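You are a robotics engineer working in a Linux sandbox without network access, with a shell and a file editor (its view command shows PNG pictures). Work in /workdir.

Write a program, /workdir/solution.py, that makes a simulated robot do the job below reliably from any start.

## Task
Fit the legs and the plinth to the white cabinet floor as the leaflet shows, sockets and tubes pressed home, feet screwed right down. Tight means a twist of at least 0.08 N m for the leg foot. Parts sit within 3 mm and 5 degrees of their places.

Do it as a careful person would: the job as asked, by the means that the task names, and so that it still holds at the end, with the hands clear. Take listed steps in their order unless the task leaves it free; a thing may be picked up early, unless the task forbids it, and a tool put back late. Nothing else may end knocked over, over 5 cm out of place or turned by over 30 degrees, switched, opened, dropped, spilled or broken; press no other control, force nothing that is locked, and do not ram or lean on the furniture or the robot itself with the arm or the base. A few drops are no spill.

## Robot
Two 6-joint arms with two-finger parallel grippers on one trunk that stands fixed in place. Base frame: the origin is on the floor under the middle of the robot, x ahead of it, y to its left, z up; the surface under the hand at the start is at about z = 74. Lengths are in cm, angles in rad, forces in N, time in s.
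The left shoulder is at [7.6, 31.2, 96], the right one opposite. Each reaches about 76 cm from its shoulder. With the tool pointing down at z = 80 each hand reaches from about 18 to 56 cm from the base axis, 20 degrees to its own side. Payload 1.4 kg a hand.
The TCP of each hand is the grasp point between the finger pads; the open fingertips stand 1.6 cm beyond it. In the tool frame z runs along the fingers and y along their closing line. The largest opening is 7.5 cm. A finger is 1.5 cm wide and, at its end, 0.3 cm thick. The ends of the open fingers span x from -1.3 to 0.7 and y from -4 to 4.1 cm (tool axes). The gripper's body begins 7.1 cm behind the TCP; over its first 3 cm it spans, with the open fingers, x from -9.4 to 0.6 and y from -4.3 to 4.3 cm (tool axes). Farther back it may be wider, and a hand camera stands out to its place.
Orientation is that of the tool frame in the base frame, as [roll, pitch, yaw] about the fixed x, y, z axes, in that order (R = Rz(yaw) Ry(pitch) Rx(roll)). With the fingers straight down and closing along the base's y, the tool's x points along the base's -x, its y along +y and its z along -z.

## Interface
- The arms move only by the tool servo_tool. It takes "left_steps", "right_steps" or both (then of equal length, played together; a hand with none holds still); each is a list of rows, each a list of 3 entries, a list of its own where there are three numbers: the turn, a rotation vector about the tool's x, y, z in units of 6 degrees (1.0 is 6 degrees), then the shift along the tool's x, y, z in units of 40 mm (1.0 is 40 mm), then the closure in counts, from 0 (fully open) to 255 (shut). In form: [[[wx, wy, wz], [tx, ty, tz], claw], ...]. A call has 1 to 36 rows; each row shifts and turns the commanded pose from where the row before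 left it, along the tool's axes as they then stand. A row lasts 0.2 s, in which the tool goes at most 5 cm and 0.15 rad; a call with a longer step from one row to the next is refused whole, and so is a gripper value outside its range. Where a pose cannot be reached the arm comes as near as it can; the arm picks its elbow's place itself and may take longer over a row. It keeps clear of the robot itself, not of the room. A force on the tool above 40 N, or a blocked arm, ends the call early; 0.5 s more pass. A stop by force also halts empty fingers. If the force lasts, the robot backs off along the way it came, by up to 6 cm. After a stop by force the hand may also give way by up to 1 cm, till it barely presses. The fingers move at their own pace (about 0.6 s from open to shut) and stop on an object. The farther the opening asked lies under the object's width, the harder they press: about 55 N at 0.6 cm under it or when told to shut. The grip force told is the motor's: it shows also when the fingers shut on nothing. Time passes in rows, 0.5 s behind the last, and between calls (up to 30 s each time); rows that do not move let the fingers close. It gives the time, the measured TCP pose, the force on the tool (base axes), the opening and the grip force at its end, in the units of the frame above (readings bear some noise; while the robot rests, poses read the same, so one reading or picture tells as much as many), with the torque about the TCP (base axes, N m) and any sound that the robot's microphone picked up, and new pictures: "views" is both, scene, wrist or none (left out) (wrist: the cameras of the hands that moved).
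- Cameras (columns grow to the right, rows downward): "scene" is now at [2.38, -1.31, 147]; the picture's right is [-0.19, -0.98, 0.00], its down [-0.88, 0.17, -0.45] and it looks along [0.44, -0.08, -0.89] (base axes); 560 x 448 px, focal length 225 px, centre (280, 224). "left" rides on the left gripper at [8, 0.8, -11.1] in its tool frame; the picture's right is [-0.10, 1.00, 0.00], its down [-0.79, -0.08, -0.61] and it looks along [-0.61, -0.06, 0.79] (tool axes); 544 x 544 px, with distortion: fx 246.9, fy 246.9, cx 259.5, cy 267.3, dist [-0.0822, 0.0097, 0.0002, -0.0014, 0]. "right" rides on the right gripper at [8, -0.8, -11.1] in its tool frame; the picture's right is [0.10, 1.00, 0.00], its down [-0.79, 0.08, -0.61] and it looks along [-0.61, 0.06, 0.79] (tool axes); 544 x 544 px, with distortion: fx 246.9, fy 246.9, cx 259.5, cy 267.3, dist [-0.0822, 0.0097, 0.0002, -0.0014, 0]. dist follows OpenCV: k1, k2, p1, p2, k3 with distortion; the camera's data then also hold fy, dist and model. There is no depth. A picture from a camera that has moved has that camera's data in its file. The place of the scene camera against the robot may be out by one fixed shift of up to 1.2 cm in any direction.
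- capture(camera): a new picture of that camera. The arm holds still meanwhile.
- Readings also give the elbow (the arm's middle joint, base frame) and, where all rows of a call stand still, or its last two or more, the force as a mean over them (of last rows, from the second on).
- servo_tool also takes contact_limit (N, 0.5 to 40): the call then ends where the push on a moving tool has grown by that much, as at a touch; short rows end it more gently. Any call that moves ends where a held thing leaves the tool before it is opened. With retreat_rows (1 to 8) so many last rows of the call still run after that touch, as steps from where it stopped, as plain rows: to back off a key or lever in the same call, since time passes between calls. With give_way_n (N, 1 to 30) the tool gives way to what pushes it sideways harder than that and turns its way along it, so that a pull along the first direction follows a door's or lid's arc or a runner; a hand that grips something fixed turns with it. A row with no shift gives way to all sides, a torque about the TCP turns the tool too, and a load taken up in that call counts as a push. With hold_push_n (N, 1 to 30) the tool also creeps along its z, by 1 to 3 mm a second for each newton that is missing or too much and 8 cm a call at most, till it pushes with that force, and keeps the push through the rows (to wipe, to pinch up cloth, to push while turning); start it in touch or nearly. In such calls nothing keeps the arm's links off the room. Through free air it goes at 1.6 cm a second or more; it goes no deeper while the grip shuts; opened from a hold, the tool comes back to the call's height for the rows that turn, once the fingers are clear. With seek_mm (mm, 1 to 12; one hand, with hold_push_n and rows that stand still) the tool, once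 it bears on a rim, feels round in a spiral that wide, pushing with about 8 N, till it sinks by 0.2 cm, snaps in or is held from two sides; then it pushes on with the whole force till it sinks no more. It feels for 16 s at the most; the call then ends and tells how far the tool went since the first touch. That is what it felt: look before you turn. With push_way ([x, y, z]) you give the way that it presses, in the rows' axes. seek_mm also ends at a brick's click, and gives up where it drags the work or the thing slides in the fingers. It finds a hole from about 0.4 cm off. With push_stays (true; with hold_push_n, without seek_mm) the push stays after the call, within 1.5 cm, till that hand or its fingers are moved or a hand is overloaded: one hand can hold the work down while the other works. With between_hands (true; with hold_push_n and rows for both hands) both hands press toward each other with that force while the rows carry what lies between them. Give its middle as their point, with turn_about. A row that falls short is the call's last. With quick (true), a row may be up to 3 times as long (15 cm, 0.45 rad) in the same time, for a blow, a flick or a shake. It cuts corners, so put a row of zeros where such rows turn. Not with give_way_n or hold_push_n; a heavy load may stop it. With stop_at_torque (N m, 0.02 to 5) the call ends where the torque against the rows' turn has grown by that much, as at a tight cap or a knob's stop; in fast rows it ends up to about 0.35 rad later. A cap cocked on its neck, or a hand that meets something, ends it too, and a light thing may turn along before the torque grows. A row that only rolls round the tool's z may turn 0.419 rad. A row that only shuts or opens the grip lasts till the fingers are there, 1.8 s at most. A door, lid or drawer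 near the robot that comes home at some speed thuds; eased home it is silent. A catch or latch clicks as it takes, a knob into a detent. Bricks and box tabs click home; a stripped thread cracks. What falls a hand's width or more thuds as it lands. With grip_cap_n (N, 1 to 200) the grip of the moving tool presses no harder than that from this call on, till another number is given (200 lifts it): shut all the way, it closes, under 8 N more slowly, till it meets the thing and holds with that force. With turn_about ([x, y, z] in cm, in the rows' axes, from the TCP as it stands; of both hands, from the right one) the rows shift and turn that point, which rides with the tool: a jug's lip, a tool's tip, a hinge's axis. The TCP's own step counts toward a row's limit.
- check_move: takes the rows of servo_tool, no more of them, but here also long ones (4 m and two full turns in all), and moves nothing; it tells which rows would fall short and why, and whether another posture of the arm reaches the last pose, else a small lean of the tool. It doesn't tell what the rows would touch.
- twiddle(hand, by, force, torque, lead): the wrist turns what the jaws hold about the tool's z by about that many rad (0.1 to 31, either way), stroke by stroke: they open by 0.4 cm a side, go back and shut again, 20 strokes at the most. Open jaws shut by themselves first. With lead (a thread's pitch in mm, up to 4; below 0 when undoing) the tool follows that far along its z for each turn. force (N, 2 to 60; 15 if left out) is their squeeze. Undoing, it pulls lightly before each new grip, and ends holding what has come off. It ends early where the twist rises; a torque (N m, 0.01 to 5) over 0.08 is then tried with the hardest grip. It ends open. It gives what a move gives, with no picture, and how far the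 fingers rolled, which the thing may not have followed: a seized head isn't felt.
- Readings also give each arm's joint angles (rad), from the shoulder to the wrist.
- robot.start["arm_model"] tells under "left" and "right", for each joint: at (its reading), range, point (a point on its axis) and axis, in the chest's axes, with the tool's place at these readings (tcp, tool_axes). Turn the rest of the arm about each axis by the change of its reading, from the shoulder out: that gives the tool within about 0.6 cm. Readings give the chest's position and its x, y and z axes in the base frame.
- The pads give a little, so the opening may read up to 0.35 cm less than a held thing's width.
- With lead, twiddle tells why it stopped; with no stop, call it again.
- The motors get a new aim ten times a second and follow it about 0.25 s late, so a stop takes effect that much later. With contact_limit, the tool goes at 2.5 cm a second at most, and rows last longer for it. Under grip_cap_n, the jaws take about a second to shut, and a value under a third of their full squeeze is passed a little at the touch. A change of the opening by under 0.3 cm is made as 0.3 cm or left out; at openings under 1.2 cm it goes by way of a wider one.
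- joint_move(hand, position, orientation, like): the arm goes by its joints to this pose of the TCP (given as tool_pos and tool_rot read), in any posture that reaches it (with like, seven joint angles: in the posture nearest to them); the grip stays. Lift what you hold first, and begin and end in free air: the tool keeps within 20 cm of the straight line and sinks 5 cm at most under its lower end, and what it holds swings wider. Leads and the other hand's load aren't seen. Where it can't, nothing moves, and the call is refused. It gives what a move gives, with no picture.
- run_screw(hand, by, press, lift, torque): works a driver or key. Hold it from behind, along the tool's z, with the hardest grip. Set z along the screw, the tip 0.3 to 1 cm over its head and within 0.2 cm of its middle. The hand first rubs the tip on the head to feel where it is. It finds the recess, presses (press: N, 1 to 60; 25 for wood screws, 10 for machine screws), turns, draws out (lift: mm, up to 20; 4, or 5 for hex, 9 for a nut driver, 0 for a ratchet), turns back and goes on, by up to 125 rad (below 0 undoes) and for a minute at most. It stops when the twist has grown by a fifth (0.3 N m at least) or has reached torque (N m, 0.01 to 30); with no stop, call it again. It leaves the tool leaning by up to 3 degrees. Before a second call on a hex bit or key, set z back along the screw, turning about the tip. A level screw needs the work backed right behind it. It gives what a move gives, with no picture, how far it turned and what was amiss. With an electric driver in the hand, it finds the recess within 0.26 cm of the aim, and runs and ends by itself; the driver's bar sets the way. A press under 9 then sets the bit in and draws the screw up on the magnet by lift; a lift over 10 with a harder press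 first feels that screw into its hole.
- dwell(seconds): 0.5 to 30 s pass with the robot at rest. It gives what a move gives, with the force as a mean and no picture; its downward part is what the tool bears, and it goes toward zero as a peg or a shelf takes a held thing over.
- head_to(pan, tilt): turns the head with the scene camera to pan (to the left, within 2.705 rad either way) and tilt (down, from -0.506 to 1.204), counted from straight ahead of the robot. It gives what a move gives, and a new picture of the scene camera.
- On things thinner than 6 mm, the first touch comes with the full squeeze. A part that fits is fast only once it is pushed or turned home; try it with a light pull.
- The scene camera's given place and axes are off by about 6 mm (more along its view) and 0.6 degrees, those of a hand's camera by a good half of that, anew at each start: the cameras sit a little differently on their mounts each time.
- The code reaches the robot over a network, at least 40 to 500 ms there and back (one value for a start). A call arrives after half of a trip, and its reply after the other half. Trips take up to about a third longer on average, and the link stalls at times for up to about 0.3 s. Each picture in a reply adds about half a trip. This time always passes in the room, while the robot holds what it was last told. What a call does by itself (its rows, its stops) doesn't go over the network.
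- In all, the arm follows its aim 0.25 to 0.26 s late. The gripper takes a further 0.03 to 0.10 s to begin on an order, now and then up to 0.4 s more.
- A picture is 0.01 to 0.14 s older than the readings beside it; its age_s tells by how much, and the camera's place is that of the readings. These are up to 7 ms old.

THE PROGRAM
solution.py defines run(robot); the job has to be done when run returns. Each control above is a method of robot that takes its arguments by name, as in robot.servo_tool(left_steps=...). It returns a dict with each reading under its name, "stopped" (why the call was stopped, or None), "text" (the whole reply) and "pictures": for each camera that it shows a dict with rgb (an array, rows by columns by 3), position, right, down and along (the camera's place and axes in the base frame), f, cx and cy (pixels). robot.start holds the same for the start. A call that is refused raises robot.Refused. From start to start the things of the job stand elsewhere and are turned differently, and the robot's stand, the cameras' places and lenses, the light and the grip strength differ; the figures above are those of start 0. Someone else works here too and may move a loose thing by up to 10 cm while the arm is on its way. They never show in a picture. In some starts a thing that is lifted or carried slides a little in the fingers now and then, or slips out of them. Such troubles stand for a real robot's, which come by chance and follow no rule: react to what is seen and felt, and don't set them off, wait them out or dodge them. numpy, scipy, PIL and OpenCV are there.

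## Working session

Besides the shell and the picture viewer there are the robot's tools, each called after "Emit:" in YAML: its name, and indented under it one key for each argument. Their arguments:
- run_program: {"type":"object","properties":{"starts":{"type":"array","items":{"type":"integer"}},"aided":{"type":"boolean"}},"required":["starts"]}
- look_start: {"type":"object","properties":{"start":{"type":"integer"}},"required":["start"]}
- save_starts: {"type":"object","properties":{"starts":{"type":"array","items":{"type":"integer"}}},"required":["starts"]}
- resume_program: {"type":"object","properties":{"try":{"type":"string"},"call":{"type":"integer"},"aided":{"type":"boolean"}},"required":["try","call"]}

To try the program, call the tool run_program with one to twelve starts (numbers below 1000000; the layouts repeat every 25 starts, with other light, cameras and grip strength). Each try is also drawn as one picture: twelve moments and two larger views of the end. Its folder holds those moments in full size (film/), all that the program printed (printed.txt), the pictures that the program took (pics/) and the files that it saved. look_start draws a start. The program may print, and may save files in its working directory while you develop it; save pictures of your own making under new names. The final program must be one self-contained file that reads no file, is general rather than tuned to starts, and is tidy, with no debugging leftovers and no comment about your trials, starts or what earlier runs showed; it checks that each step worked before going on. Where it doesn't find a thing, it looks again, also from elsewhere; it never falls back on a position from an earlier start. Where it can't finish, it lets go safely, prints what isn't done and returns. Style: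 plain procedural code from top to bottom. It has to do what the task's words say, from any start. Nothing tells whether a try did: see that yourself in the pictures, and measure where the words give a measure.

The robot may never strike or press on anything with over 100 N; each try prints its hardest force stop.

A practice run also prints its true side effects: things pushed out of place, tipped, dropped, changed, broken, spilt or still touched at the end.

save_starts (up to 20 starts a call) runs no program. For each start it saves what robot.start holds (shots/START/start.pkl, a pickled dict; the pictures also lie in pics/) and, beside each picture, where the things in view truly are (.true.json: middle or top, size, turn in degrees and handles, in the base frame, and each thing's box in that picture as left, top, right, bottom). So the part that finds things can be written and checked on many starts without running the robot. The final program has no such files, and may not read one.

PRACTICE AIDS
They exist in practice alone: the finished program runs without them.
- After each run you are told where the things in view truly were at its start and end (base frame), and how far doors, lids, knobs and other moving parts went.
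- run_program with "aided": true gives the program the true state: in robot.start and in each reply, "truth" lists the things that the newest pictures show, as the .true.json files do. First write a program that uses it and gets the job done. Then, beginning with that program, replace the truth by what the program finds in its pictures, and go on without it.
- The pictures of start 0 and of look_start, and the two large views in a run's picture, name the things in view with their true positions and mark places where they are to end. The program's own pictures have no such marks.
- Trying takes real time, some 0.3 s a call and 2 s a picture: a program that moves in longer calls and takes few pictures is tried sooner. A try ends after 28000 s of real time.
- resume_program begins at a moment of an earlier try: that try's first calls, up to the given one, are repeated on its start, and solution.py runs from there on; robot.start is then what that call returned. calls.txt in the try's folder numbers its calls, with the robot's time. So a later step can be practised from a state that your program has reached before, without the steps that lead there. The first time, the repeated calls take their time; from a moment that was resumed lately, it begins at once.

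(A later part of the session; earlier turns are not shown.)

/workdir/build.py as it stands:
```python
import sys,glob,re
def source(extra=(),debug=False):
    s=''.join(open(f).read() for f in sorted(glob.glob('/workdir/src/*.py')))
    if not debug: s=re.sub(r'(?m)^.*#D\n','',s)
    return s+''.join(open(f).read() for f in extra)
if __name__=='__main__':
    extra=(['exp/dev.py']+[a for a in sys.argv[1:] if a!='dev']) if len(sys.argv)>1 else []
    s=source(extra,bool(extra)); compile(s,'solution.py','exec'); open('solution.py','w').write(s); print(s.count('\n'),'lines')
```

```bash
cd /workdir && python3 build.py dev && cat src/g_find.py
```

```text
1906 lines
# ---------------------------------------------------------------- finding things
# Pictures are laid out on one map at the height of the cabinet floor. A thing is where its
# silhouettes from all these points of view cover its colour best.

CELL = 0.2
MAP = plane_grid(np.arange(-40, 48, CELL), np.arange(-80, 80, CELL), FLOOR_TOP).astype(np.float32)


def cells(view, points):
    """Column and row of the map in which points appear."""
    eye = spot(view.pose)
    flat = eye + (points - eye) * (eye[2] - FLOOR_TOP) / np.maximum(eye[2] - points[..., 2:], 1.0)
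    return ((flat - MAP[0, 0])[..., 1::-1] / CELL).astype(np.float32)


def silhouette(view, shape, pose, corner=(0, 0), size=MAP.shape[1::-1]):
    mask = np.zeros(size[::-1], np.uint8)
    for prism in shape:
        outer = cv2.convexHull(cells(view, apply(pose, rims(prism))).reshape(-1, 2))
        cv2.fillConvexPoly(mask, np.int32((outer - corner) * 16), 1, shift=4)
        if prism[7]:
            area, gap = cv2.intersectConvexConvex(*cells(view, apply(pose, rims(prism, bore=True))))
            if area > 1:
                cv2.fillConvexPoly(mask, np.int32((gap - corner) * 16), 0, shift=4)
    return mask


def widened(mask, by):
    cross = np.ones((2 * int(abs(by) / CELL) + 1,) * 2, np.uint8)
    return (cv2.dilate if by > 0 else cv2.erode)(mask.astype(np.uint8), cross) > 0


def chart(view):
    """Lay a picture out on the map: how light, warm and red each cell is, and its weight.

    Grey is what lies between the picture's darkest shades and the cabinet floor's white.
    """
    pixels = project(view, MAP)
    colours = sample(view.smooth, pixels)
    light = colours.mean(2) + 1
    steep = unit(spot(view.pose) - MAP)[..., 2]
    view.weight = np.float32((sample(view.free, pixels) > 0.99) * np.clip(1.6 * steep - 0.6, 0, 1))
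    view.board = silhouette(view, FLOOR.shape, np.eye(4))
    board = widened(view.board, -2) & (view.weight > 0.2)
    camera = view.arm.name if view.arm else "scene"
    if board.sum() * CELL ** 2 > 60:
        job.whites[camera] = np.percentile(colours[board], 70, axis=0)
    white = job.whites.get(camera, np.full(3, 180.0))
    shades = view.smooth[::4, ::4].reshape(-1, 3)
    black = np.median(shades[shades.sum(1).argsort()[len(shades) // 20:len(shades) // 7]], 0)
    grey = black + np.multiply.outer(light - black.mean(), (white - black) / (white - black).mean())
    tint = np.float32((colours - grey) / light[..., None])
    view.light = np.float32(light / white.mean())
    view.warm, view.red = tint[..., 0] - tint[..., 2], tint[..., 0] - tint[..., 1]
    return view


def agreed(views, signs):
    """The mean, over the views that see a cell, of their signs for and against."""
    return sum(signs) / (sum(view.weight * (sign != 0) for view, sign in zip(views, signs)) + 0.2)


def edge_maps(view, row, column, half=80):
    """How surely an edge runs through each cell near one, for each of eight directions."""
    fine = (np.arange(-2 * half, 2 * half) - 0.5) * CELL / 2
    colours = sample(view.smooth, project(view, MAP[row, column] + plane_grid(fine, fine, 0)))
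    pixel = norm(MAP[row, column] - spot(view.pose)) / view.lens[0, 0] / (CELL / 2)
    colours = cv2.GaussianBlur(colours, (0, 0), 0.8)
    maps = np.zeros((8, len(MAP) + 2 * half, len(MAP[0]) + 2 * half), np.float32)
    down, right = np.gradient(colours, axis=(0, 1))
    across = np.arctan2(2 * np.sum(down * right, 2), np.sum(right ** 2 - down ** 2, 2)) / 2
    change = (right * np.cos(across)[..., None] + down * np.sin(across)[..., None]) * max(pixel, 1)
    size, strength = norm(change, axis=2), contrast(change, colours)
    grid, step = np.indices(size.shape)[::-1].transpose(1, 2, 0), np.dstack([np.cos(across), np.sin(across)])
    strength *= (size >= sample(size, grid + step)) & (size >= sample(size, grid - step))
    for k in range(8):
        aligned = cv2.dilate(np.float32(strength * np.sin(across - k * np.pi / 8) ** 10), np.ones((3, 3)))
        maps[k, row:row + 2 * half, column:column + 2 * half] = cv2.resize(
            cv2.GaussianBlur(aligned, (0, 0), 1.0), None, fx=0.5, fy=0.5, interpolation=cv2.INTER_AREA)
    return maps[:, half:-half, half:-half]


def best_match(views, signs, kind, poses, reach, edges=()):
    """Shift each pose by up to reach; give the one whose silhouettes and edges fit best."""
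    best, steps = Record(merit=-np.inf), int(reach / CELL)
    limits, window = (steps, np.array(MAP.shape[1::-1]) - steps - 1), (2 * steps + 1,) * 2
    for pose in poses:
        filled, traced = np.zeros((2, *window), np.float32)
        area = 0
        for view, sign in zip(views, signs):
            extent = cells(view, apply(pose, kind.edges[::3, :3]))
            low, high = np.clip([extent.min(0) - 2, extent.max(0) + 3], *limits).astype(int)
            patch = sign[low[1] - steps:high[1] + steps, low[0] - steps:high[0] + steps]
            if (high > low).all() and patch.any():
                mask = silhouette(view, kind.shape, pose, low, high - low) * np.float32(CELL ** 2)
                filled += cv2.matchTemplate(patch, mask, cv2.TM_CCORR)
                area += np.sum(mask * abs(patch[steps:-steps, steps:-steps]))
        for view, (maps, weight) in zip(views, edges):
            lines = outline(kind, spot(inv(pose), spot(view.pose)))
            at = cells(view, apply(pose, lines[:, :3]))
            way = cells(view, apply(pose, lines[:, :3] + kind.gap * lines[:, 3:])) - at
            column, row = np.clip(np.rint(at), *limits).astype(int).T
            lengths = np.minimum(norm(way, axis=1) * CELL, kind.gap) * weight[row, column]
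            ways = np.rint(np.arctan2(way[:, 1], way[:, 0]) * 8 / np.pi).astype(int) % 8
            found = sliding_window_view(maps, window, (1, 2))[ways, row - steps, column - steps]
            traced += np.tensordot(lengths, found, 1) - 0.25 * lengths.sum()
        _, merit, _, (column, row) = cv2.minMaxLoc(filled + 4 * traced)
        if merit > best.merit:
            best = Record(kind=kind, merit=merit, edges=4 * traced[row, column], area=area,
                          pose=shift(np.array([row - steps, column - steps, 0]) * CELL) @ pose)
    return best


def spun(kind, pose, degrees):
    """A pose turned about the upright through the thing's middle."""
    centre = shift(spot(pose, kind.middle))
    return centre @ turn(Z, np.asarray(degrees) * DEG) @ inv(centre) @ pose


def find_large(views, kind, colour, yaws):
    """The pose of a large upright thing whose colour stands out, or None."""
    signs = [np.clip(colour(view), -1, 1) * view.weight * job.table_top for view in views]
    count, _, stats, middles = cv2.connectedComponentsWithStats(np.uint8(widened(agreed(views, signs) > 0.3, -0.4)))
    if count < 2:
        return None
    column, row = middles[1 + stats[1:, 4].argmax()].astype(int)
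    useful = np.argsort([-np.maximum(sign, 0).sum() for sign in signs])[:5]
    views, signs = [views[k] for k in useful], [signs[k] for k in useful]
    pose = shift((MAP[row, column] - kind.middle) * [1, 1, 0])
    for turns, reach in [(yaws, 12), (range(-12, 13, 4), 5), (range(-3, 4), 1)]:
        best = best_match(views, signs, kind, spun(kind, pose, turns), reach)
        pose = best.pose
    return pose if best.merit > 0.3 * best.area else None


def find_table(view):
    """The table ends at the first long straight edge before and beside the cabinet floor."""
    eye = spot(view.pose)
    looks = cv2.GaussianBlur(np.dstack([np.log(view.light), 2 * view.warm]), (0, 0), 2)
    xs, ys = MAP[:, 0, 0], MAP[0, :, 1]
    across, along = looks[:, abs(ys) < 56], looks[abs(xs - 14) < 34].swapaxes(0, 1)
    ends = []
    for axis, side, line, strip in [(0, -1, xs, across), (1, -1, ys, along), (1, 1, ys, along)]:
        line = side * (eye[axis] + (line - eye[axis]) * eye[2] / (eye[2] - FLOOR_TOP))
        change = np.percentile(norm(np.gradient(strip, axis=0), axis=2), 30 - 15 * axis, axis=1)
        change *= line > FLOOR_HALF[axis] + 3
        ends.append(side * line[change >= 0.5 * change.max()].min())
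    return make_kind("table", [box((ends[0], xs[-1]), ends[1:], (-3, 0))], gap=4)


def find_bench(views):
    """Find the table and what stays on it; the first view is the scene camera's."""
    table = find_table(views[0])
    job.bench = [make_thing(kind, np.eye(4)) for kind in (table, FLOOR, STOPS)] + [make_thing(TRUNK, job.base)]
    job.table_top = distance(table.shape, MAP * [1, 1, 0]) <= 0
    behind = np.float32(MAP[..., 0] > FLOOR_HALF[0] + 2)
    for kind, colour, yaws in [
            (BLOCK, lambda view: (view.red - 0.33 * view.warm - 0.045) / 0.02, range(0, 90, 15)),
            (LEAFLET, lambda view: np.minimum(0.13 - view.warm, view.light - 0.5) / 0.07 * behind, (-15, 0, 15))]:
        pose = find_large(views, kind, colour, yaws)
        if pose is not None:
            job.bench.append(make_thing(kind, pose))


def find_plinth(views):
    """The green board is found by its colour, and its front by the dark slots."""
    pose = find_large(views, PLINTH, lambda view: (-0.04 - view.red) / 0.04, range(0, 180, 15))
    if pose is None:
        return None
    slots = np.array([[-0.7, y + dy, z] for y in (-10.5, 10.5) for dy in (-1, 0, 1) for z in (3.7, 4.5)])
    poses, darkness = [pose, pose @ shift(1.6 * X) @ turn(Z, np.pi)], [0, 0]
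    for view in views:
        side = int(spot(inv(pose), spot(view.pose))[0] > 0.8)
        facing = -unit(spot(inv(poses[side]), spot(view.pose)))[0]
        darkness[side] += facing * darker(view, apply(poses[side], slots), apply(poses[side], slots + [0.7, 0, 3.5]))
    return poses[np.argmax(darkness)]


def part_signs(view, ignore=()):
    """For each cell: above zero where a small part shows, below where none does."""
    board = widened(view.board, 0.5)
    around = [cv2.morphologyEx(view.light * mask, cv2.MORPH_CLOSE, np.ones((45, 45))) for mask in (board, ~board)]
    dark = np.log(np.where(board, *around) / view.light)
    sign = np.clip((0.075 + 0.2 * dark - view.warm) / 0.07, -1, 1)
    sign[board] = np.minimum(sign, np.clip((dark - 0.2) / 0.12, -1, 1))[board]
    known = np.zeros(sign.shape, bool)
    for thing in job.bench[3:] + job.things:
        mask = silhouette(view, thing.kind.shape, thing.pose)
        if thing.kind is BLOCK:
            sign[(mask > 0) & (sign < 0)] *= 0.3
        elif thing not in ignore:
            known |= widened(mask, 0.3 + 0.02 * thing.kind.size)
    view.unexplained = np.sqrt(view.weight) * ~known
    beyond = silhouette(view, job.bench[0].kind.shape, np.eye(4)) == 0
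    return np.float32(np.where(known | beyond, np.minimum(sign, 0), sign) * view.weight)


def levels_near(place):
    """The heights at which a part near this place may rest."""
    levels = set()
    for point in place * [1, 1, 0] + 0.5 * Z + 1.5 * np.array([X, -X, Y, -Y]):
        under = [item.kind for item in job.bench if item.kind in (FLOOR, BLOCK)
                 and (abs(spot(inv(item.pose), point)) < abs(item.kind.edges[:, :3]).max(0)).all()]
        levels |= {0} if not under else {FLOOR_TOP} if under[0] is FLOOR else {3.0, 0.8}
    return levels


def mouth_sign(view, pose):
    """Above zero if a tube's mouth is at the end where this pose has it: the closed end is evenly lit."""
    eye = spot(inv(pose), spot(view.pose))
    end = TUBE.height * Z * (eye[2] > TUBE.middle[2])
    facing = unit(eye - end)[2] * (not 0 < eye[2] < TUBE.height)
    pixel = norm(eye - end) / view.lens[0, 0] / max(abs(facing), 0.01)
    grid = plane_grid(*[np.linspace(-1.4, 1.4, 29)] * 2, 0)
    face, radii = apply(pose, end + grid), norm(grid, axis=2)
    inner, rim = radii < 1.25 - 2 * pixel, abs(radii - 1.33) < 0.05
    if pixel > 0.25 or not in_sight(view, face[inner] + 0.5 * np.sign(facing) * pose[:3, 2]).all():
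        return 0.0
    light = np.log(1 + sample(cv2.GaussianBlur(view.rgb.mean(2), (0, 0), 1.0), project(view, face)))
    low, high = np.percentile(light[inner], [8, 92])
    uneven = max(high, np.percentile(light[rim], 25) - 0.08) - low
    view.uneven = (uneven, facing, 100 * pixel)  #D
    return np.sign(facing) * np.clip((uneven - 0.07 - 0.25 * pixel) / 0.06, -1, 2) * min(0.12 / pixel, 1.2) ** 2


def judge_mouth(thing, views):
    """Weigh which end of a tube is open; turn its pose end for end, and tell so, if need be."""
    for view in views:
        pose, share = fit(view, TUBE, thing.pose, spread([0.15, 0.15, 0], [0, 0, 2]), [thing])
        thing.mouth += mouth_sign(view, pose) * (share > 0.45)
        if share > 0.45 and hasattr(view, 'uneven'): mouth_note(view, pose)  #D
    wrong = thing.mouth < 0
    if wrong:
        thing.pose, thing.mouth = thing.pose @ END_FOR_END, -thing.mouth
    return wrong


def guess_part(views, signs, row, column):
    """The small parts that may explain a spot on the map, the likeliest first."""
    place = MAP[row, column]
    worth = [abs(sign[row - 20:row + 20, column - 20:column + 20]).sum() / norm(spot(view.pose) - place)
             for view, sign in zip(views, signs)]
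    useful = np.argsort(worth)[::-1][:4]
    views, signs = [views[k] for k in useful], [np.minimum(signs[k], 0.4 * signs[k]) for k in useful]
    edges = [(edge_maps(view, row, column), view.unexplained) for view in views]
    guesses = []
    for usual in (True, False):
        for level, kind in product(levels_near(place), SMALL_PARTS):
            for lie in kind.lies[:kind.rests] if usual else kind.lies[kind.rests:]:
                if level != 0.8 or (kind is FOOT and lie == (0, 0)):
                    guess = best_match(views, signs, kind, shift([*place[:2], level]) @ resting(kind, lie, 24), 3.6, edges)
                    guess = best_match(views, signs, kind, spun(kind, guess.pose, range(-12, 13, 4)), 0.6, edges)
                    depth = -gaps_to(job.bench + job.things, apply(guess.pose, kind.edges[None, :, :3]), 0).min()
                    guess.merit -= 8 * (not usual) + 30 * max(depth - 0.4, 0)
                    guesses.append(guess)
        guesses.sort(key=lambda guess: -guess.merit)
        if guesses[0].edges > 12 * len(views) and guesses[0].merit > 1.4 * guesses[1].merit:
            break
    return guesses


def find_parts(views, region, strict=False):
    """Add the small parts that these views show in a region of the map; give the doubtful places."""
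    signs = [part_signs(view) for view in views]
    untried = np.float32(widened(job.table_top, 1) & region)
    doubtful = []
    for _ in range(30):
        likely = cv2.GaussianBlur(np.maximum(agreed(views, signs), 0), (0, 0), 1.2 / CELL) * untried
        _, peak, _, (column, row) = cv2.minMaxLoc(likely)
        if peak < 0.2:
            break
        cv2.circle(untried, (column, row), int(3.5 / CELL), 0, -1)
        best, *others = guess_part(views, signs, row, column)
        rival = next((other.merit for other in others if not best.kind is other.kind is TUBE), 0)
        lead = min(best.merit, best.edges + 8) - 0.5 * best.area
        missing = best.kind.count > sum(thing.kind is best.kind for thing in job.things)
        found = (lead > 25 and best.merit > rival + 15) or (lead > 9 and missing and not strict)
        guess_note(found, peak, best, others, strict)  #D
        if found:
            job.things.append(make_thing(best.kind, best.pose))
            for view, sign in zip(views, signs):
                mask = widened(silhouette(view, best.kind.shape, best.pose), 0.5)
                sign[mask & (sign > 0)], view.unexplained[mask] = -0.01, 0
        elif lead > 0:
            doubtful.append(spot(best.pose, best.kind.middle))
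        if all(kind.count == sum(thing.kind is kind for thing in job.things) for kind in SMALL_PARTS):
            return []
    return doubtful
```

Emit:
run_program:
  starts: [10,3,2,19]
  aided: true

```text
start 10: the program ran to its end; ended at 424 s after 126 calls; force stops 0; side effects: unit tube0 on the floor; picture: runs/022_start10/film.png
truly, at the start (base frame, cm): plinth clip middle [44.0, -47.9, 75.7], turned -18.0 degrees; plinth clip middle [47.7, -33.3, 75.7], turned -8.0 degrees; plinth board middle [39.0, -40.6, 78.9], turned -180.0 degrees; leg socket middle [31.0, 22.8, 75.6], turned -96.0 degrees; leg tube middle [54.5, 25.9, 75.6], turned -113.0 degrees; leg foot middle [28.1, -49.6, 75.7], turned -59.0 degrees; leg socket middle [31.8, 37.1, 75.6], turned -142.0 degrees; leg tube middle [47.8, 24.5, 78.2], turned -80.0 degrees; leg foot middle [62.9, -16.0, 75.7], turned 160.0 degrees; leg socket middle [39.7, 23.7, 75.6], turned -67.0 degrees; leg tube middle [63.2, 41.0, 75.6], turned 159.0 degrees; leg foot middle [50.6, -24.9, 75.7], turned 115.0 degrees; leg socket middle [48.0, 37.4, 75.6], turned 138.0 degrees; leg tube middle [54.2, 51.8, 75.6], turned -155.0 degrees; leg foot middle [21.4, -10.7, 75.7], turned -75.0 degrees; cabinet floor middle [39.5, 1.0, 74.9], turned -90.0 degrees
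truly, at the end (base frame, cm): plinth clip middle [44.0, -47.9, 75.7], turned -18.0 degrees; plinth clip middle [47.7, -33.3, 75.7], turned -8.0 degrees; plinth board middle [39.0, -40.6, 78.9], turned -180.0 degrees; leg socket middle [44.7, 11.5, 76.4], turned -90.0 degrees; leg foot middle [28.1, -49.6, 75.7], turned -59.0 degrees; leg socket middle [31.8, 37.1, 75.6], turned -142.0 degrees; leg tube middle [44.7, -9.5, 80.4], turned -146.0 degrees; leg foot middle [62.9, -16.0, 75.7], turned 160.0 degrees; leg socket middle [44.7, -9.5, 76.4], turned -90.0 degrees; leg tube middle [63.2, 41.0, 75.6], turned 159.0 degrees; leg foot middle [50.6, -24.9, 75.7], turned 115.0 degrees; leg socket middle [48.0, 37.4, 75.6], turned 138.0 degrees; leg tube middle [54.2, 51.8, 75.6], turned -155.0 degrees; leg foot middle [21.4, -10.7, 75.7], turned -75.0 degrees; cabinet floor middle [39.5, 1.0, 74.9], turned -90.0 degrees; leaflet middle [74.6, 12.2, 87.3], turned -97.0 degrees

start 3: the program ran to its end; ended at 1440 s after 503 calls; force stops 1, the hardest at 40 N; side effects: none; picture: runs/022_start3/film.png
truly, at the start (base frame, cm): plinth clip middle [54.0, -37.7, 75.7], turned 24.0 degrees; plinth clip middle [61.5, -47.1, 75.7], turned -69.0 degrees; plinth board middle [44.0, -55.6, 78.9], turned -180.0 degrees; leg socket middle [30.3, 10.0, 75.6], turned 58.0 degrees; leg tube middle [62.8, 10.0, 75.6], turned 45.0 degrees; leg foot middle [48.5, -47.2, 75.7], turned -168.0 degrees; leg socket middle [30.4, 19.7, 75.6], turned -94.0 degrees; leg tube middle [54.0, 9.6, 75.6], turned -73.0 degrees; leg foot middle [26.7, -41.8, 75.7], turned -33.0 degrees; leg socket middle [45.6, 13.5, 75.6], turned 176.0 degrees; leg tube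 middle [57.0, 19.7, 75.6], turned 150.0 degrees; leg foot middle [26.9, -35.1, 75.7], turned 170.0 degrees; leg socket middle [41.1, 24.2, 75.6], turned 96.0 degrees; leg tube middle [43.7, 35.2, 75.6], turned -57.0 degrees; leg foot middle [52.5, -64.9, 75.7], turned -64.0 degrees; cabinet floor middle [44.5, -14.0, 74.9], turned -90.0 degrees
truly, at the end (base frame, cm):

start 2: the program ran to its end; ended at 434 s after 117 calls; force stops 0; side effects: unit tube0 on the floor; picture: runs/022_start2/film.png
truly, at the start (base frame, cm): plinth clip middle [68.7, -12.0, 75.7], turned -175.0 degrees; plinth clip middle [66.3, -35.9, 75.7], turned -105.0 degrees; plinth board middle [49.0, -45.6, 78.9], turned -180.0 degrees; leg socket middle [34.6, 23.5, 75.6], turned -11.0 degrees; leg tube middle [53.9, 21.8, 75.6], turned 87.0 degrees; leg foot middle [49.1, -53.1, 75.7], turned 129.0 degrees; leg socket middle [46.4, 38.5, 75.6], turned 142.0 degrees; leg tube middle [66.4, 23.5, 75.6], turned 41.0 degrees; leg foot middle [56.6, -26.5, 75.7], turned -152.0 degrees; leg socket middle [46.9, 16.3, 75.6], turned -14.0 degrees; leg tube middle [60.6, 32.2, 75.6], turned 134.0 degrees; leg foot middle [28.9, -33.8, 75.7], turned 60.0 degrees; leg socket middle [43.3, 28.1, 75.6], turned 3.0 degrees; leg tube middle [65.5, 46.1, 75.6], turned 40.0 degrees; leg foot middle [53.3, -39.3, 75.7], turned -98.0 degrees; cabinet floor middle [49.5, -4.0, 74.9], turned -90.0 degrees
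truly, at the end (base frame, cm): plinth clip middle [68.7, -12.0, 75.7], turned -175.0 degrees; plinth clip middle [66.3, -35.9, 75.7], turned -105.0 degrees; plinth board middle [49.0, -45.6, 78.9], turned -180.0 degrees; leg socket middle [54.7, -14.5, 76.5], turned -90.0 degrees; leg foot middle [49.1, -53.1, 75.7], turned 129.0 degrees; leg socket middle [46.4, 38.5, 75.6], turned 142.0 degrees; leg tube middle [66.4, 23.5, 75.6], turned 41.0 degrees; leg foot middle [56.6, -26.5, 75.7], turned -152.0 degrees; leg socket middle [46.9, 16.3, 75.6], turned -14.0 degrees; leg tube middle [60.6, 32.2, 75.6], turned 134.0 degrees; leg foot middle [28.9, -33.8, 75.7], turned 60.0 degrees; leg socket middle [54.7, 6.5, 76.5], turned 0.0 degrees; leg tube middle [65.5, 46.1, 75.6], turned 40.0 degrees; cabinet floor middle [49.5, -4.0, 74.9], turned -90.0 degrees; leaflet middle [86.0, -3.0, 87.3], turned -95.0 degrees

start 19: the program ran to its end; ended at 928 s after 261 calls; force stops 0; side effects: none; picture: runs/022_start19/film.png
truly, at the start (base frame, cm): plinth clip middle [65.6, -37.7, 75.7], turned 1.0 degrees; plinth clip middle [79.5, -37.9, 75.7], turned 46.0 degrees; plinth board middle [54.0, -55.6, 78.9], turned -180.0 degrees; leg socket middle [40.3, 10.9, 75.6], turned -122.0 degrees; leg tube middle [69.9, 6.6, 75.6], turned 141.0 degrees; leg foot middle [51.3, -32.8, 75.7], turned -2.0 degrees; leg socket middle [42.3, 30.2, 75.6], turned -156.0 degrees; leg tube middle [62.0, 16.6, 78.2], turned -90.0 degrees; leg foot middle [34.0, -12.1, 75.7], turned -115.0 degrees; leg socket middle [53.5, 9.1, 75.6], turned 66.0 degrees; leg tube middle [61.1, 28.9, 75.6], turned -79.0 degrees; leg foot middle [34.3, -32.6, 75.7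], turned 134.0 degrees; leg socket middle [53.4, 21.4, 75.6], turned 69.0 degrees; leg tube middle [80.5, 28.1, 75.6], turned 48.0 degrees; leg foot middle [35.2, -44.8, 75.7], turned 90.0 degrees
truly, at the end (base frame, cm):
```

```bash
cd /workdir; cut -c1-200 runs/022_start10/log.txt | tail -45
```

```text
  36  162   hover slant 20 v19 q [-0.75  1.2  -0.96  1.08 -0.3   0.72]
  40  171     land [0. 0.] [0.3 0.2 0.5] [2.3 -0.2 -2.4 | -0.4 -0.3 -0.1] <-0.0 0.0 4.2 y-90 t0/0> 
  41  172     21N [1.3 0.4 0.1 | 0.3 0.2 -0.2] snap 19.8 <-0.0 0.0 0.7 y-90 t0/0>
  44  177   SET leg socket 0 fast True v20 0.78 [-0.1 -0.6 -1.4 | 0.9 0.1 -0.0] <-0.0 0.0 -0.3 y-90 t0/0>
  44  177 take leg socket [-9. 22.  2.] left slant 0 moves 1 cost 6
  45  182   close v21 0.78 cover 0.85 cal 6 0.94 1 [1.0 -2.4 -0.0 | 0.0 0.0 -1.9] <-0.0 -0.4 -0.8 y-96 t0/0>
  48  188   shut 3.98 [-0.3 0.1 1.4 | 0.1 0.1 0.2]
  50  193   in hand v22 cal 4 0.96 1 still 0.80 [-0.2 -0.8 -0.1 | 0.0 -0.0 -0.2] <-0.0 -1.0 -1.0 y-90 t1/0> slid 0.80 [-0.2 -0.8 -0.2 | 0.1 0.0 -0.2] <-0.0 -1.0 -1.1 y-90 t1/0>
  50  193   hover slant 0 v22 q [-0.51  0.82 -0.23  0.99 -0.05  1.  ]
  53  199     land [0. 0.] [ 0.   1.  -0.5] [0.6 0.6 0.3 | 0.0 -0.0 -0.0] <-0.0 -3.0 -0.8 y-90 t0/0> 
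  57  206     land [-0.2 -0.2] [ 0.3 -0.6 -0.5] [1.0 -0.6 -4.5 | -0.0 -0.1 -0.1] <-0.0 0.0 4.2 y-90 t0/0> 
  58  207     21N [1.2 -0.6 -0.3 | 0.0 -0.1 -0.2] snap 22.2 <-0.0 0.0 0.7 y-90 t0/0>
  61  212   SET leg socket 1 fast True v23 0.81 [-0.1 -0.4 -1.4 | 0.7 0.1 0.1] <-0.0 0.0 -0.3 y-90 t0/0>
  61  212 take leg tube [ 8. 23.  4.] left slant 20 moves 1 cost 5
  62  220   close v24 0.83 cover 0.59 cal 2 0.80 1 [-1.2 -0.6 -0.0 | 0.0 0.0 8.3] <-0.2 -1.6 -0.0 y-80 t0/0>
  62  220 take leg tube [ 8. 23.  4.] left slant 20 moves 1 cost 5
  63  227   close v25 0.69 cover 0.61 cal 0 0.81 1 [0.0 0.9 -0.0 | 0.0 0.0 -2.4] <-0.2 -0.8 -0.0 y-80 t0/0>
  66  233   shut 3.1 [-0.8 0.4 -1.1 | 0.1 -0.0 -0.1]
  68  240   in hand v26 cal 2 0.86 2 still 0.58 [0.5 -0.7 0.2 | 0.0 0.0 0.0] <-0.0 -0.1 -1.0 y-151 t1/0> slid 0.66 [0.4 -0.7 -0.8 | 2.4 2.6 -1.4] <1.8 -1.9 -2.0 y-151 t1/4>
  68  240   hover slant 20 v26 q [-0.78  1.1  -0.95  1.08 -0.05 -0.06]
  71  246     land [0. 0.] [-0.5 -0.8 -0. ] [0.0 -1.1 -15.3 | 0.2 -0.2 -0.1] <2.0 -2.0 14.0 y-150 t4/0> 
  72  247     9N [0.5 -1.6 0.8 | 0.2 -0.3 -0.2]  8.8 <2.0 -2.0 -2.0 y-150 t4/0>
  73  248     14N [0.5 -0.8 0.8 | 0.3 -0.2 -0.2]  12.1 <2.0 -2.0 -2.0 y-150 t4/0>
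  74  250     19N [-0.5 -0.3 -0.2 | 0.4 -0.1 -0.2]  18.8 <2.0 -2.0 -1.0 y-150 t4/0>
  77  255   SET leg tube 0 fast False v27 0.73 [0.3 -0.3 -0.0 | 0.6 0.5 -0.0] <-0.0 0.0 -1.0 y-146 t0/0>
  82  273     tips 14N slant 0 open 2.53 [1.7 3.6 -0.7 | 1.1 -0.3 0.2]  14.6 <-0.0 -2.0 -1.0 y-146 t3/0>
  83  275     tips 29N slant 0 open 2.53 [-0.1 2.3 -3.0 | 0.5 0.1 0.0] snap 28.0 <-0.0 -2.0 -0.0 y-146 t2/0>
  84  276     tips 0N slant 0 open 2.53 [0.6 0.4 -0.7 | 0.3 -0.0 0.0] snap 2.4 <-0.0 0.0 -0.0 y-146 t0/0>
  85  278 take leg tube [15. 25.  2.] left slant 40 moves 1 cost 10
  87  293   close v28 0.72 cover 0.79 cal 0 0.82 1 [-1.4 1.0 0.0 | 0.0 0.0 -1.4] <-0.5 -0.4 -0.0 y-113 t90/90>
  91  302   shut 3.1 [-1.2 -0.8 -0.3 | -0.0 0.1 -0.1]
  93  310   in hand v29 cal 0 0.86 5 still 0.85 [0.5 0.4 3.5 | 0.0 0.0 -0.0] <0.2 -1.0 -2.0 y-137 t1/0> slid 0.90 [0.4 0.4 4.1 | 0.1 -0.0 0.1] <0.1 -1.1 -1.4 y-137 t1/1>
  93  310   hover slant 50 v29 q [-0.81  0.78  0.12  0.72  0.83  1.47]
  96  316     land [0. 0.] [ 1.3 -0.4  0.7] [-0.5 -0.4 -13.6 | -0.3 0.7 0.2] <-0.0 0.0 13.0 y-137 t1/0> 
  97  317     9N [-0.2 -0.1 0.1 | -0.2 0.4 0.1]  10.9 <-0.0 -1.0 -1.0 y-137 t0/0>
  98  319     14N [-0.1 -0.8 0.6 | -0.2 0.1 0.0]  14.6 <-0.0 -1.0 -1.0 y-137 t0/0>
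  99  320     19N [-0.0 0.0 0.4 | 0.1 0.1 0.1]  19.8 <-0.0 0.0 -1.0 y-137 t0/0>
 102  326   SET leg tube 1 fast False v30 0.79 [0.7 0.4 -0.2 | 0.2 -0.2 0.0] <-0.0 -1.0 -1.0 y-137 t0/0>
 107  341     tips 14N slant 0 open 3.09 [-7.2 7.8 -31.4 | 3.0 2.8 -0.2]  3.3 <-12.0 -29.0 4.0 y32 t50/0>
 107  341 SETBACK the fingertips slid off the leg tube
 118  385       heard: thud, thud, thud
 121  398   closer [[20, 41, 2], [11, 49, 2]]
 122  414 SURVEY v40 [2, 2, 2, 4, 1] mouth [0.78 0.47] [('blo', -8.0, -28.0), ('lea', 27.0, 13.0), ('rac', 0.0, -42.0)] [-20.17 -64.54]
 126  424     tips 14N slant 0 open 2.59 [-4.1 5.3 -28.0 | 1.8 2.0 -0.1]  2.2 <-0.0 210.0 -0.0 y-146 t0/0>
 126  424 SETBACK the fingertips slid off the leg tube
```

```bash
cd /workdir && cut -c1-200 runs/022_start2/log.txt | tail -32
```

```text
  44  182     21N [1.9 2.3 1.4 | 0.2 -0.3 0.4]  19.7 <1.0 0.0 -3.2 y-90 t1/0>
  47  188   SET leg socket 0 fast True v20 0.81 [0.6 0.1 -0.5 | -0.2 0.2 -0.1] <-0.0 0.0 -0.3 y-90 t1/0>
  47  188 take leg socket [-6. 32.  2.] left slant 10 moves 1 cost 8
  49  198   close v21 0.70 cover 0.98 cal 0 0.00 0 [1.3 -0.7 -0.1 | 0.0 0.0 -1.5] <1.3 0.3 -0.8 y3 t0/0>
  52  206   shut 3.97 [-1.5 -0.8 -0.9 | -0.0 0.4 -0.1]
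  54  213   in hand v22 cal 4 0.86 3 still 0.75 [-0.2 1.0 -0.6 | 0.0 0.0 0.8] <-0.4 1.4 -0.8 y0 t0/0> slid 0.76 [-0.1 0.9 -0.7 | -0.3 -0.4 0.7] <-0.4 1.5 -0.9 y0 t0/0>
  54  213   hover slant 10 v22 q [-0.34  1.14 -0.78  1.15 -0.15 -1.9 ]
  57  219     land [0. 0.] [-0.9  0.5 -0.5] [0.1 0.1 -1.5 | 0.1 -0.1 0.1] <-0.0 0.0 2.3 y0 t0/0> 
  61  227     land [-0.2 -0.5] [-0.9  0.5 -1.4] [0.4 0.5 -3.3 | -0.1 -0.2 0.1] <-0.0 0.0 4.2 y0 t0/0> 
  62  229     21N [-0.9 -0.3 0.2 | -0.0 0.3 0.0] snap 20.1 <-0.0 0.0 -0.3 y0 t0/0>
  65  235   SET leg socket 1 fast True v23 0.82 [-0.1 0.5 -1.7 | -0.5 0.1 0.1] <-0.0 0.0 -0.3 y0 t0/0>
  65  235 take leg tube [ 4. 26.  2.] left slant 0 moves 2 cost 13
  66  243   close v24 0.60 cover 0.88 cal 0 0.91 3 [0.3 -0.6 -0.1 | 0.0 0.0 -0.9] <-0.3 -0.5 -0.2 y87 t90/90>
  69  251   shut 3.12 [2.0 0.5 0.9 | -0.1 -0.4 0.0]
  71  259   in hand v25 cal 8 0.95 2 still 0.63 [1.0 0.1 -1.2 | 0.0 0.0 -0.0] <1.1 -1.0 -1.5 y91 t90/90> slid 0.63 [1.3 0.0 -1.5 | -0.7 -0.2 0.0] <1.4 -1.0 -2.0 y91 t90/90>
  76  272 take leg tube [-8.  0.  3.] right slant 60 moves 1 cost 8
  78  286   close v26 0.84 cover 0.00 cal 7 0.87 4 [-0.2 4.8 -0.1 | 0.0 0.0 1.3] <0.8 -0.1 -0.1 y91 t90/90>
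  81  294   shut 3.08 [0.6 0.4 -0.2 | -0.1 0.2 -0.1]
  83  304   in hand v27 cal 6 0.90 2 still 0.73 [-0.2 -0.3 0.1 | -0.0 0.0 -0.0] <0.1 -0.0 -0.9 y-82 t0/1> slid 0.73 [-0.0 0.1 0.1 | 0.3 -0.1 -0.1] <0.2 0.2 -0.8 y-82 t0/1>
  83  304   hover slant 30 v27 q [ 0.06  0.93 -0.43  1.    0.54  1.67]
  86  310     land [0. 0.] [-0.2  1.1 -1.2] [-0.5 0.3 -14.7 | -0.2 0.1 0.0] <1.0 0.0 15.0 y-82 t1/0> 
  87  312     9N [-0.4 2.1 0.3 | 0.6 -0.0 -0.1]  10.6 <1.0 0.0 -2.0 y-82 t1/0>
  88  313     14N [-0.1 1.3 0.6 | 0.5 -0.2 -0.1]  13.4 <1.0 0.0 -2.0 y-82 t1/0>
  89  315     19N [-0.7 0.5 -0.3 | -0.3 -0.0 0.1]  17.5 <1.0 -1.0 -1.0 y-82 t1/0>
  92  322   SET leg tube 0 fast False v28 0.58 [0.0 0.0 0.1 | 0.0 0.0 -0.0] <1.0 0.0 -1.0 y-82 t0/0>
  96  332     tips 14N slant 5 open 3.02 [-1.0 18.6 8.3 | 4.0 -0.2 1.0]  15.4 <2.0 2.0 -18.0 y-77 t32/0>
  96  332 SETBACK the fingertips slid off the leg tube
 101  354       heard: thud, thud, thud
 110  394   closer [[8, 39, 2], [14, 25, 2], [13, 47, 2]]
 112  415 SURVEY v39 [2, 3, 2, 4, 1] mouth [0.73 2.88 2.88] [('blo', -8.0, -28.0), ('lea', 28.0, 2.0), ('rac', 0.0, -41.0)] [-21.14 -64.27]
 117  434     tips 14N slant 5 open 2.53 [-18.5 -14.1 -43.5 | -4.6 5.7 0.1]  3.1 <-117.0 -380.0 48.0 y41 t90/0>
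 117  434 SETBACK the fingertips slid off the leg tube
```

```bash
cd /workdir && cut -c1-190 runs/022_start3/log.txt | grep -v "  close \|  shut \|in hand\|  land " | sed -n 1,200p | awk 'NR<=150'
```

```text
  26   99   closer [[8, 28, 2], [-3, 53, 2], [9, 36, 2]]
  29  129 SURVEY v18 [4, 4, 2, 4, 1] mouth [2.93 4.09 0.92 2.19] [('blo', -8.0, -28.0), ('lea', 26.0, -4.0), ('rac', 0.0, -42.0)] [-21.29 -65.55]
  29  129 take leg socket [-14.  24.   2.] right slant 0 moves 1 cost 6
  36  156   hover slant 1 v20 q [ 0.22  0.82 -0.22  0.98 -0.01 -1.33]
  40  164     21N [1.2 0.7 0.0 | -0.0 0.0 -0.2] snap 20.8 <-0.0 0.0 0.7 y0 t0/0>
  43  169   SET leg socket 0 fast True v21 0.82 [-0.0 0.5 -1.0 | -0.4 -0.0 -0.0] <-0.0 0.0 -0.3 y0 t0/0>
  43  169 take leg socket [-3. 38.  2.] left slant 20 moves 1 cost 8
  50  196   hover slant 19 v23 q [-0.69  1.14 -0.8   0.95  0.21 -0.71]
  55  206     21N [-0.7 -2.9 -0.7 | 0.0 0.2 -0.4] snap 20.1 <-0.0 0.0 0.7 y180 t0/0>
  58  211   SET leg socket 1 fast True v24 0.84 [0.5 -0.0 -0.6 | 0.3 0.5 -0.0] <-0.0 0.0 -0.3 y180 t0/0>
  58  211 take leg tube [-1. 49.  2.] left slant 30 moves 1 cost 9
  65  239   hover slant 60 v26 q [-0.87  1.13 -0.67  0.03 -0.15  0.01]
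  73  253     9N [-1.3 -1.0 3.2 | -0.3 -0.1 -0.2]  6.0 <1.0 -1.0 -1.0 y118 t1/0>
  74  255     14N [-4.3 -2.2 0.7 | -0.1 0.2 -0.5]  14.8 <1.0 -1.0 -1.0 y118 t1/0>
  75  256     19N [-4.7 -1.3 -0.5 | 0.1 0.2 -0.3]  17.0 <1.0 0.0 -1.0 y119 t1/0>
  78  262   SET leg tube 0 fast False v27 0.82 [0.4 -0.1 1.6 | -0.0 -0.4 0.0] <-0.0 0.0 -1.0 y119 t0/0>
  84  283     tips 14N slant 0 open 2.58 [3.1 2.3 -0.3 | 0.1 -0.9 0.2]  12.6 <-4.0 -1.0 -2.0 y117 t5/0>
  86  286 SETBACK the right arm was stopped: stopped in row 4 (right hand): the force on the tool passed its limit at 40 N (the readings are from after the stop); the commanded pose is now t
 100  341   closer [[8, 28, 2], [9, 36, 2], [15, 21, 2]]
 105  387 SURVEY v39 [2, 3, 2, 4, 1] mouth [3.68 0.8  3.49] [('blo', -8.0, -28.0), ('lea', 26.0, -4.0), ('rac', 0.0, -42.0)] [-21.29 -65.55]
 110  405     tips 14N slant 0 open 2.55 [3.5 -0.6 -0.9 | -0.0 -0.8 0.0]  15.3 <-4.0 -1.0 -2.0 y121 t5/0>
 111  406     tips 29N slant 0 open 2.53 [1.0 -0.8 -2.5 | -0.1 -0.2 0.0] snap 24.5 <-3.0 0.0 -1.0 y121 t4/0>
 112  408     tips 0N slant 0 open 2.53 [0.3 -1.5 -1.7 | -0.1 0.0 -0.1] snap 0.8 <-3.0 0.0 -1.0 y121 t3/0>
 113  410 take leg tube [ 9. 24.  2.] left slant 50 moves 1 cost 8
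 120  438   hover slant 41 v41 q [-0.93  1.05 -0.59  0.96  0.7   1.67]
 228  654     9N [0.0 -1.7 0.2 | -0.0 -0.2 -0.4]  11.4 <-1.0 -1.0 -1.0 y-150 t1/0>
 229  656     14N [0.3 -1.2 -0.0 | -0.1 -0.3 -0.1]  15.3 <-1.0 -1.0 -1.0 y-150 t1/0>
 230  657     19N [0.1 -2.1 -0.9 | 0.0 -0.2 -0.4] snap 20.5 <-1.0 -1.0 -0.0 y-150 t0/0>
 233  662   SET leg tube 1 fast True v45 0.78 [-0.1 -0.2 0.3 | -0.0 -0.0 -0.0] <-0.0 -1.0 -0.0 y-150 t0/0>
 233  662 take plinth clip [  9. -24.   2.] right slant 0 moves 1 cost 5
 240  693   hover slant 0 v47 q [ 0.1   0.92 -0.71  1.36 -0.    0.38]
 271  747     7N [0.8 -0.8 0.6 | 0.1 -0.0 -0.1]  4.8 <0.5 0.0 -0.0 y-91 t0/0>
 274  753   SET plinth clip 0 fast True v49 0.72 [-0.4 -0.1 -0.8 | 0.2 0.2 -1.0] <0.5 0.0 -0.0 y-91 t0/0>
 274  753 take plinth clip [ 17. -33.   2.] right slant 30 moves 1 cost 7
 280  772   hover slant 30 v51 q [ 0.63  0.76 -0.38  0.84 -0.4   0.84]
 285  782     7N [0.7 -0.1 0.7 | 0.3 -0.2 -0.1]  5.6 <0.5 0.0 -0.0 y-92 t0/0>
 288  788   SET plinth clip 1 fast True v52 0.87 [-0.3 -0.5 -0.7 | 0.2 0.3 -0.0] <0.5 0.0 -0.0 y-92 t0/0>
 288  788 take leg foot [  4. -33.   2.] right slant 0 moves 1 cost 4
 294  809   hover slant 0 v54 q [ 0.21  0.79 -0.51  1.3  -0.   -1.08]
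 303  825   SET leg foot 0 fast False v55 0.33 [-0.0 0.4 25.3 | -0.8 0.5 0.1] <-0.0 0.0 -12.0 y-79 t0/0>
 303  825 SETBACK the leg foot does not sit on its seat
 317  882   closer [[-2, -39, 3], [-13, -37, 2], [-5, -37, 2], [-4, -37, 2], [-12, -38, 3], [11, -40, 3], [-12, -40, 3], [15, 21, 2], [9, 36, 2]]
 322  938 SURVEY v67 [2, 2, 0, 3, 1] mouth [2.47 0.09] [('blo', -8.0, -28.0), ('lea', 26.0, -4.0), ('rac', 0.0, -42.0)] [-21.29 -65.55]
 322  938 take leg foot [-18. -21.   2.] right slant 10 moves 1 cost 5
 330  992   hover slant 11 v69 q [ 0.11  0.7  -0.39  1.14 -0.15  0.9 ]
 459 1226 SETBACK the leg foot does not go onto its seat
 459 1226 take leg foot [  8. -51.   2.] right slant 30 moves 1 cost 5
 466 1250   hover slant 28 v76 q [ 0.62  0.72 -0.25  0.68 -0.28  0.58]
 472 1264   SET leg foot 1 fast False v77 0.32 [-0.1 -0.7 19.7 | 0.8 0.3 -0.0] 
 472 1264 SETBACK the leg foot does not sit on its seat
 486 1322    guess BAD True [ 20. -12.   2.] plinth clip 0 [14. -2. -4.] pk0.77 foot180 72/20 e65 | foot0 25/25 e19 | foot58 23/23 e14
 486 1322    guess BAD True [24. -3.  2.] leaflet 0 [-11.2   1.  -11.6] pk0.61 foot58 42/10 e34 | foot0 14/8 e6 | tube0 11/8 e6
 486 1322   closer [[-5, -37, 2], [-5, -37, 2], [-5, -37, 2], [-11, -39, 5], [11, -41, 3], [-5, -37, 2], [-4, -37, 2], [-5, -34, 5], [15, 21, 2], [9, 36, 2]]
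 491 1378 SURVEY v89 [2, 2, 0, 3, 1] mouth [2.67 0.6 ] [('blo', -8.0, -28.0), ('lea', 26.0, -4.0), ('rac', 0.0, -42.0)] [-21.29 -65.55]
 491 1378 take leg foot [24. -3.  2.] right slant 38 moves 1 cost 7
 498 1430   hover slant 20 v91 q [ 0.35  0.98 -0.77  1.33  0.35  1.69]
 503 1440   SET leg foot 1 fast False v92 0.23 [-0.5 -0.1 20.3 | 0.3 -1.0 0.0] 
 503 1440 SETBACK the leg foot does not sit on its seat
```

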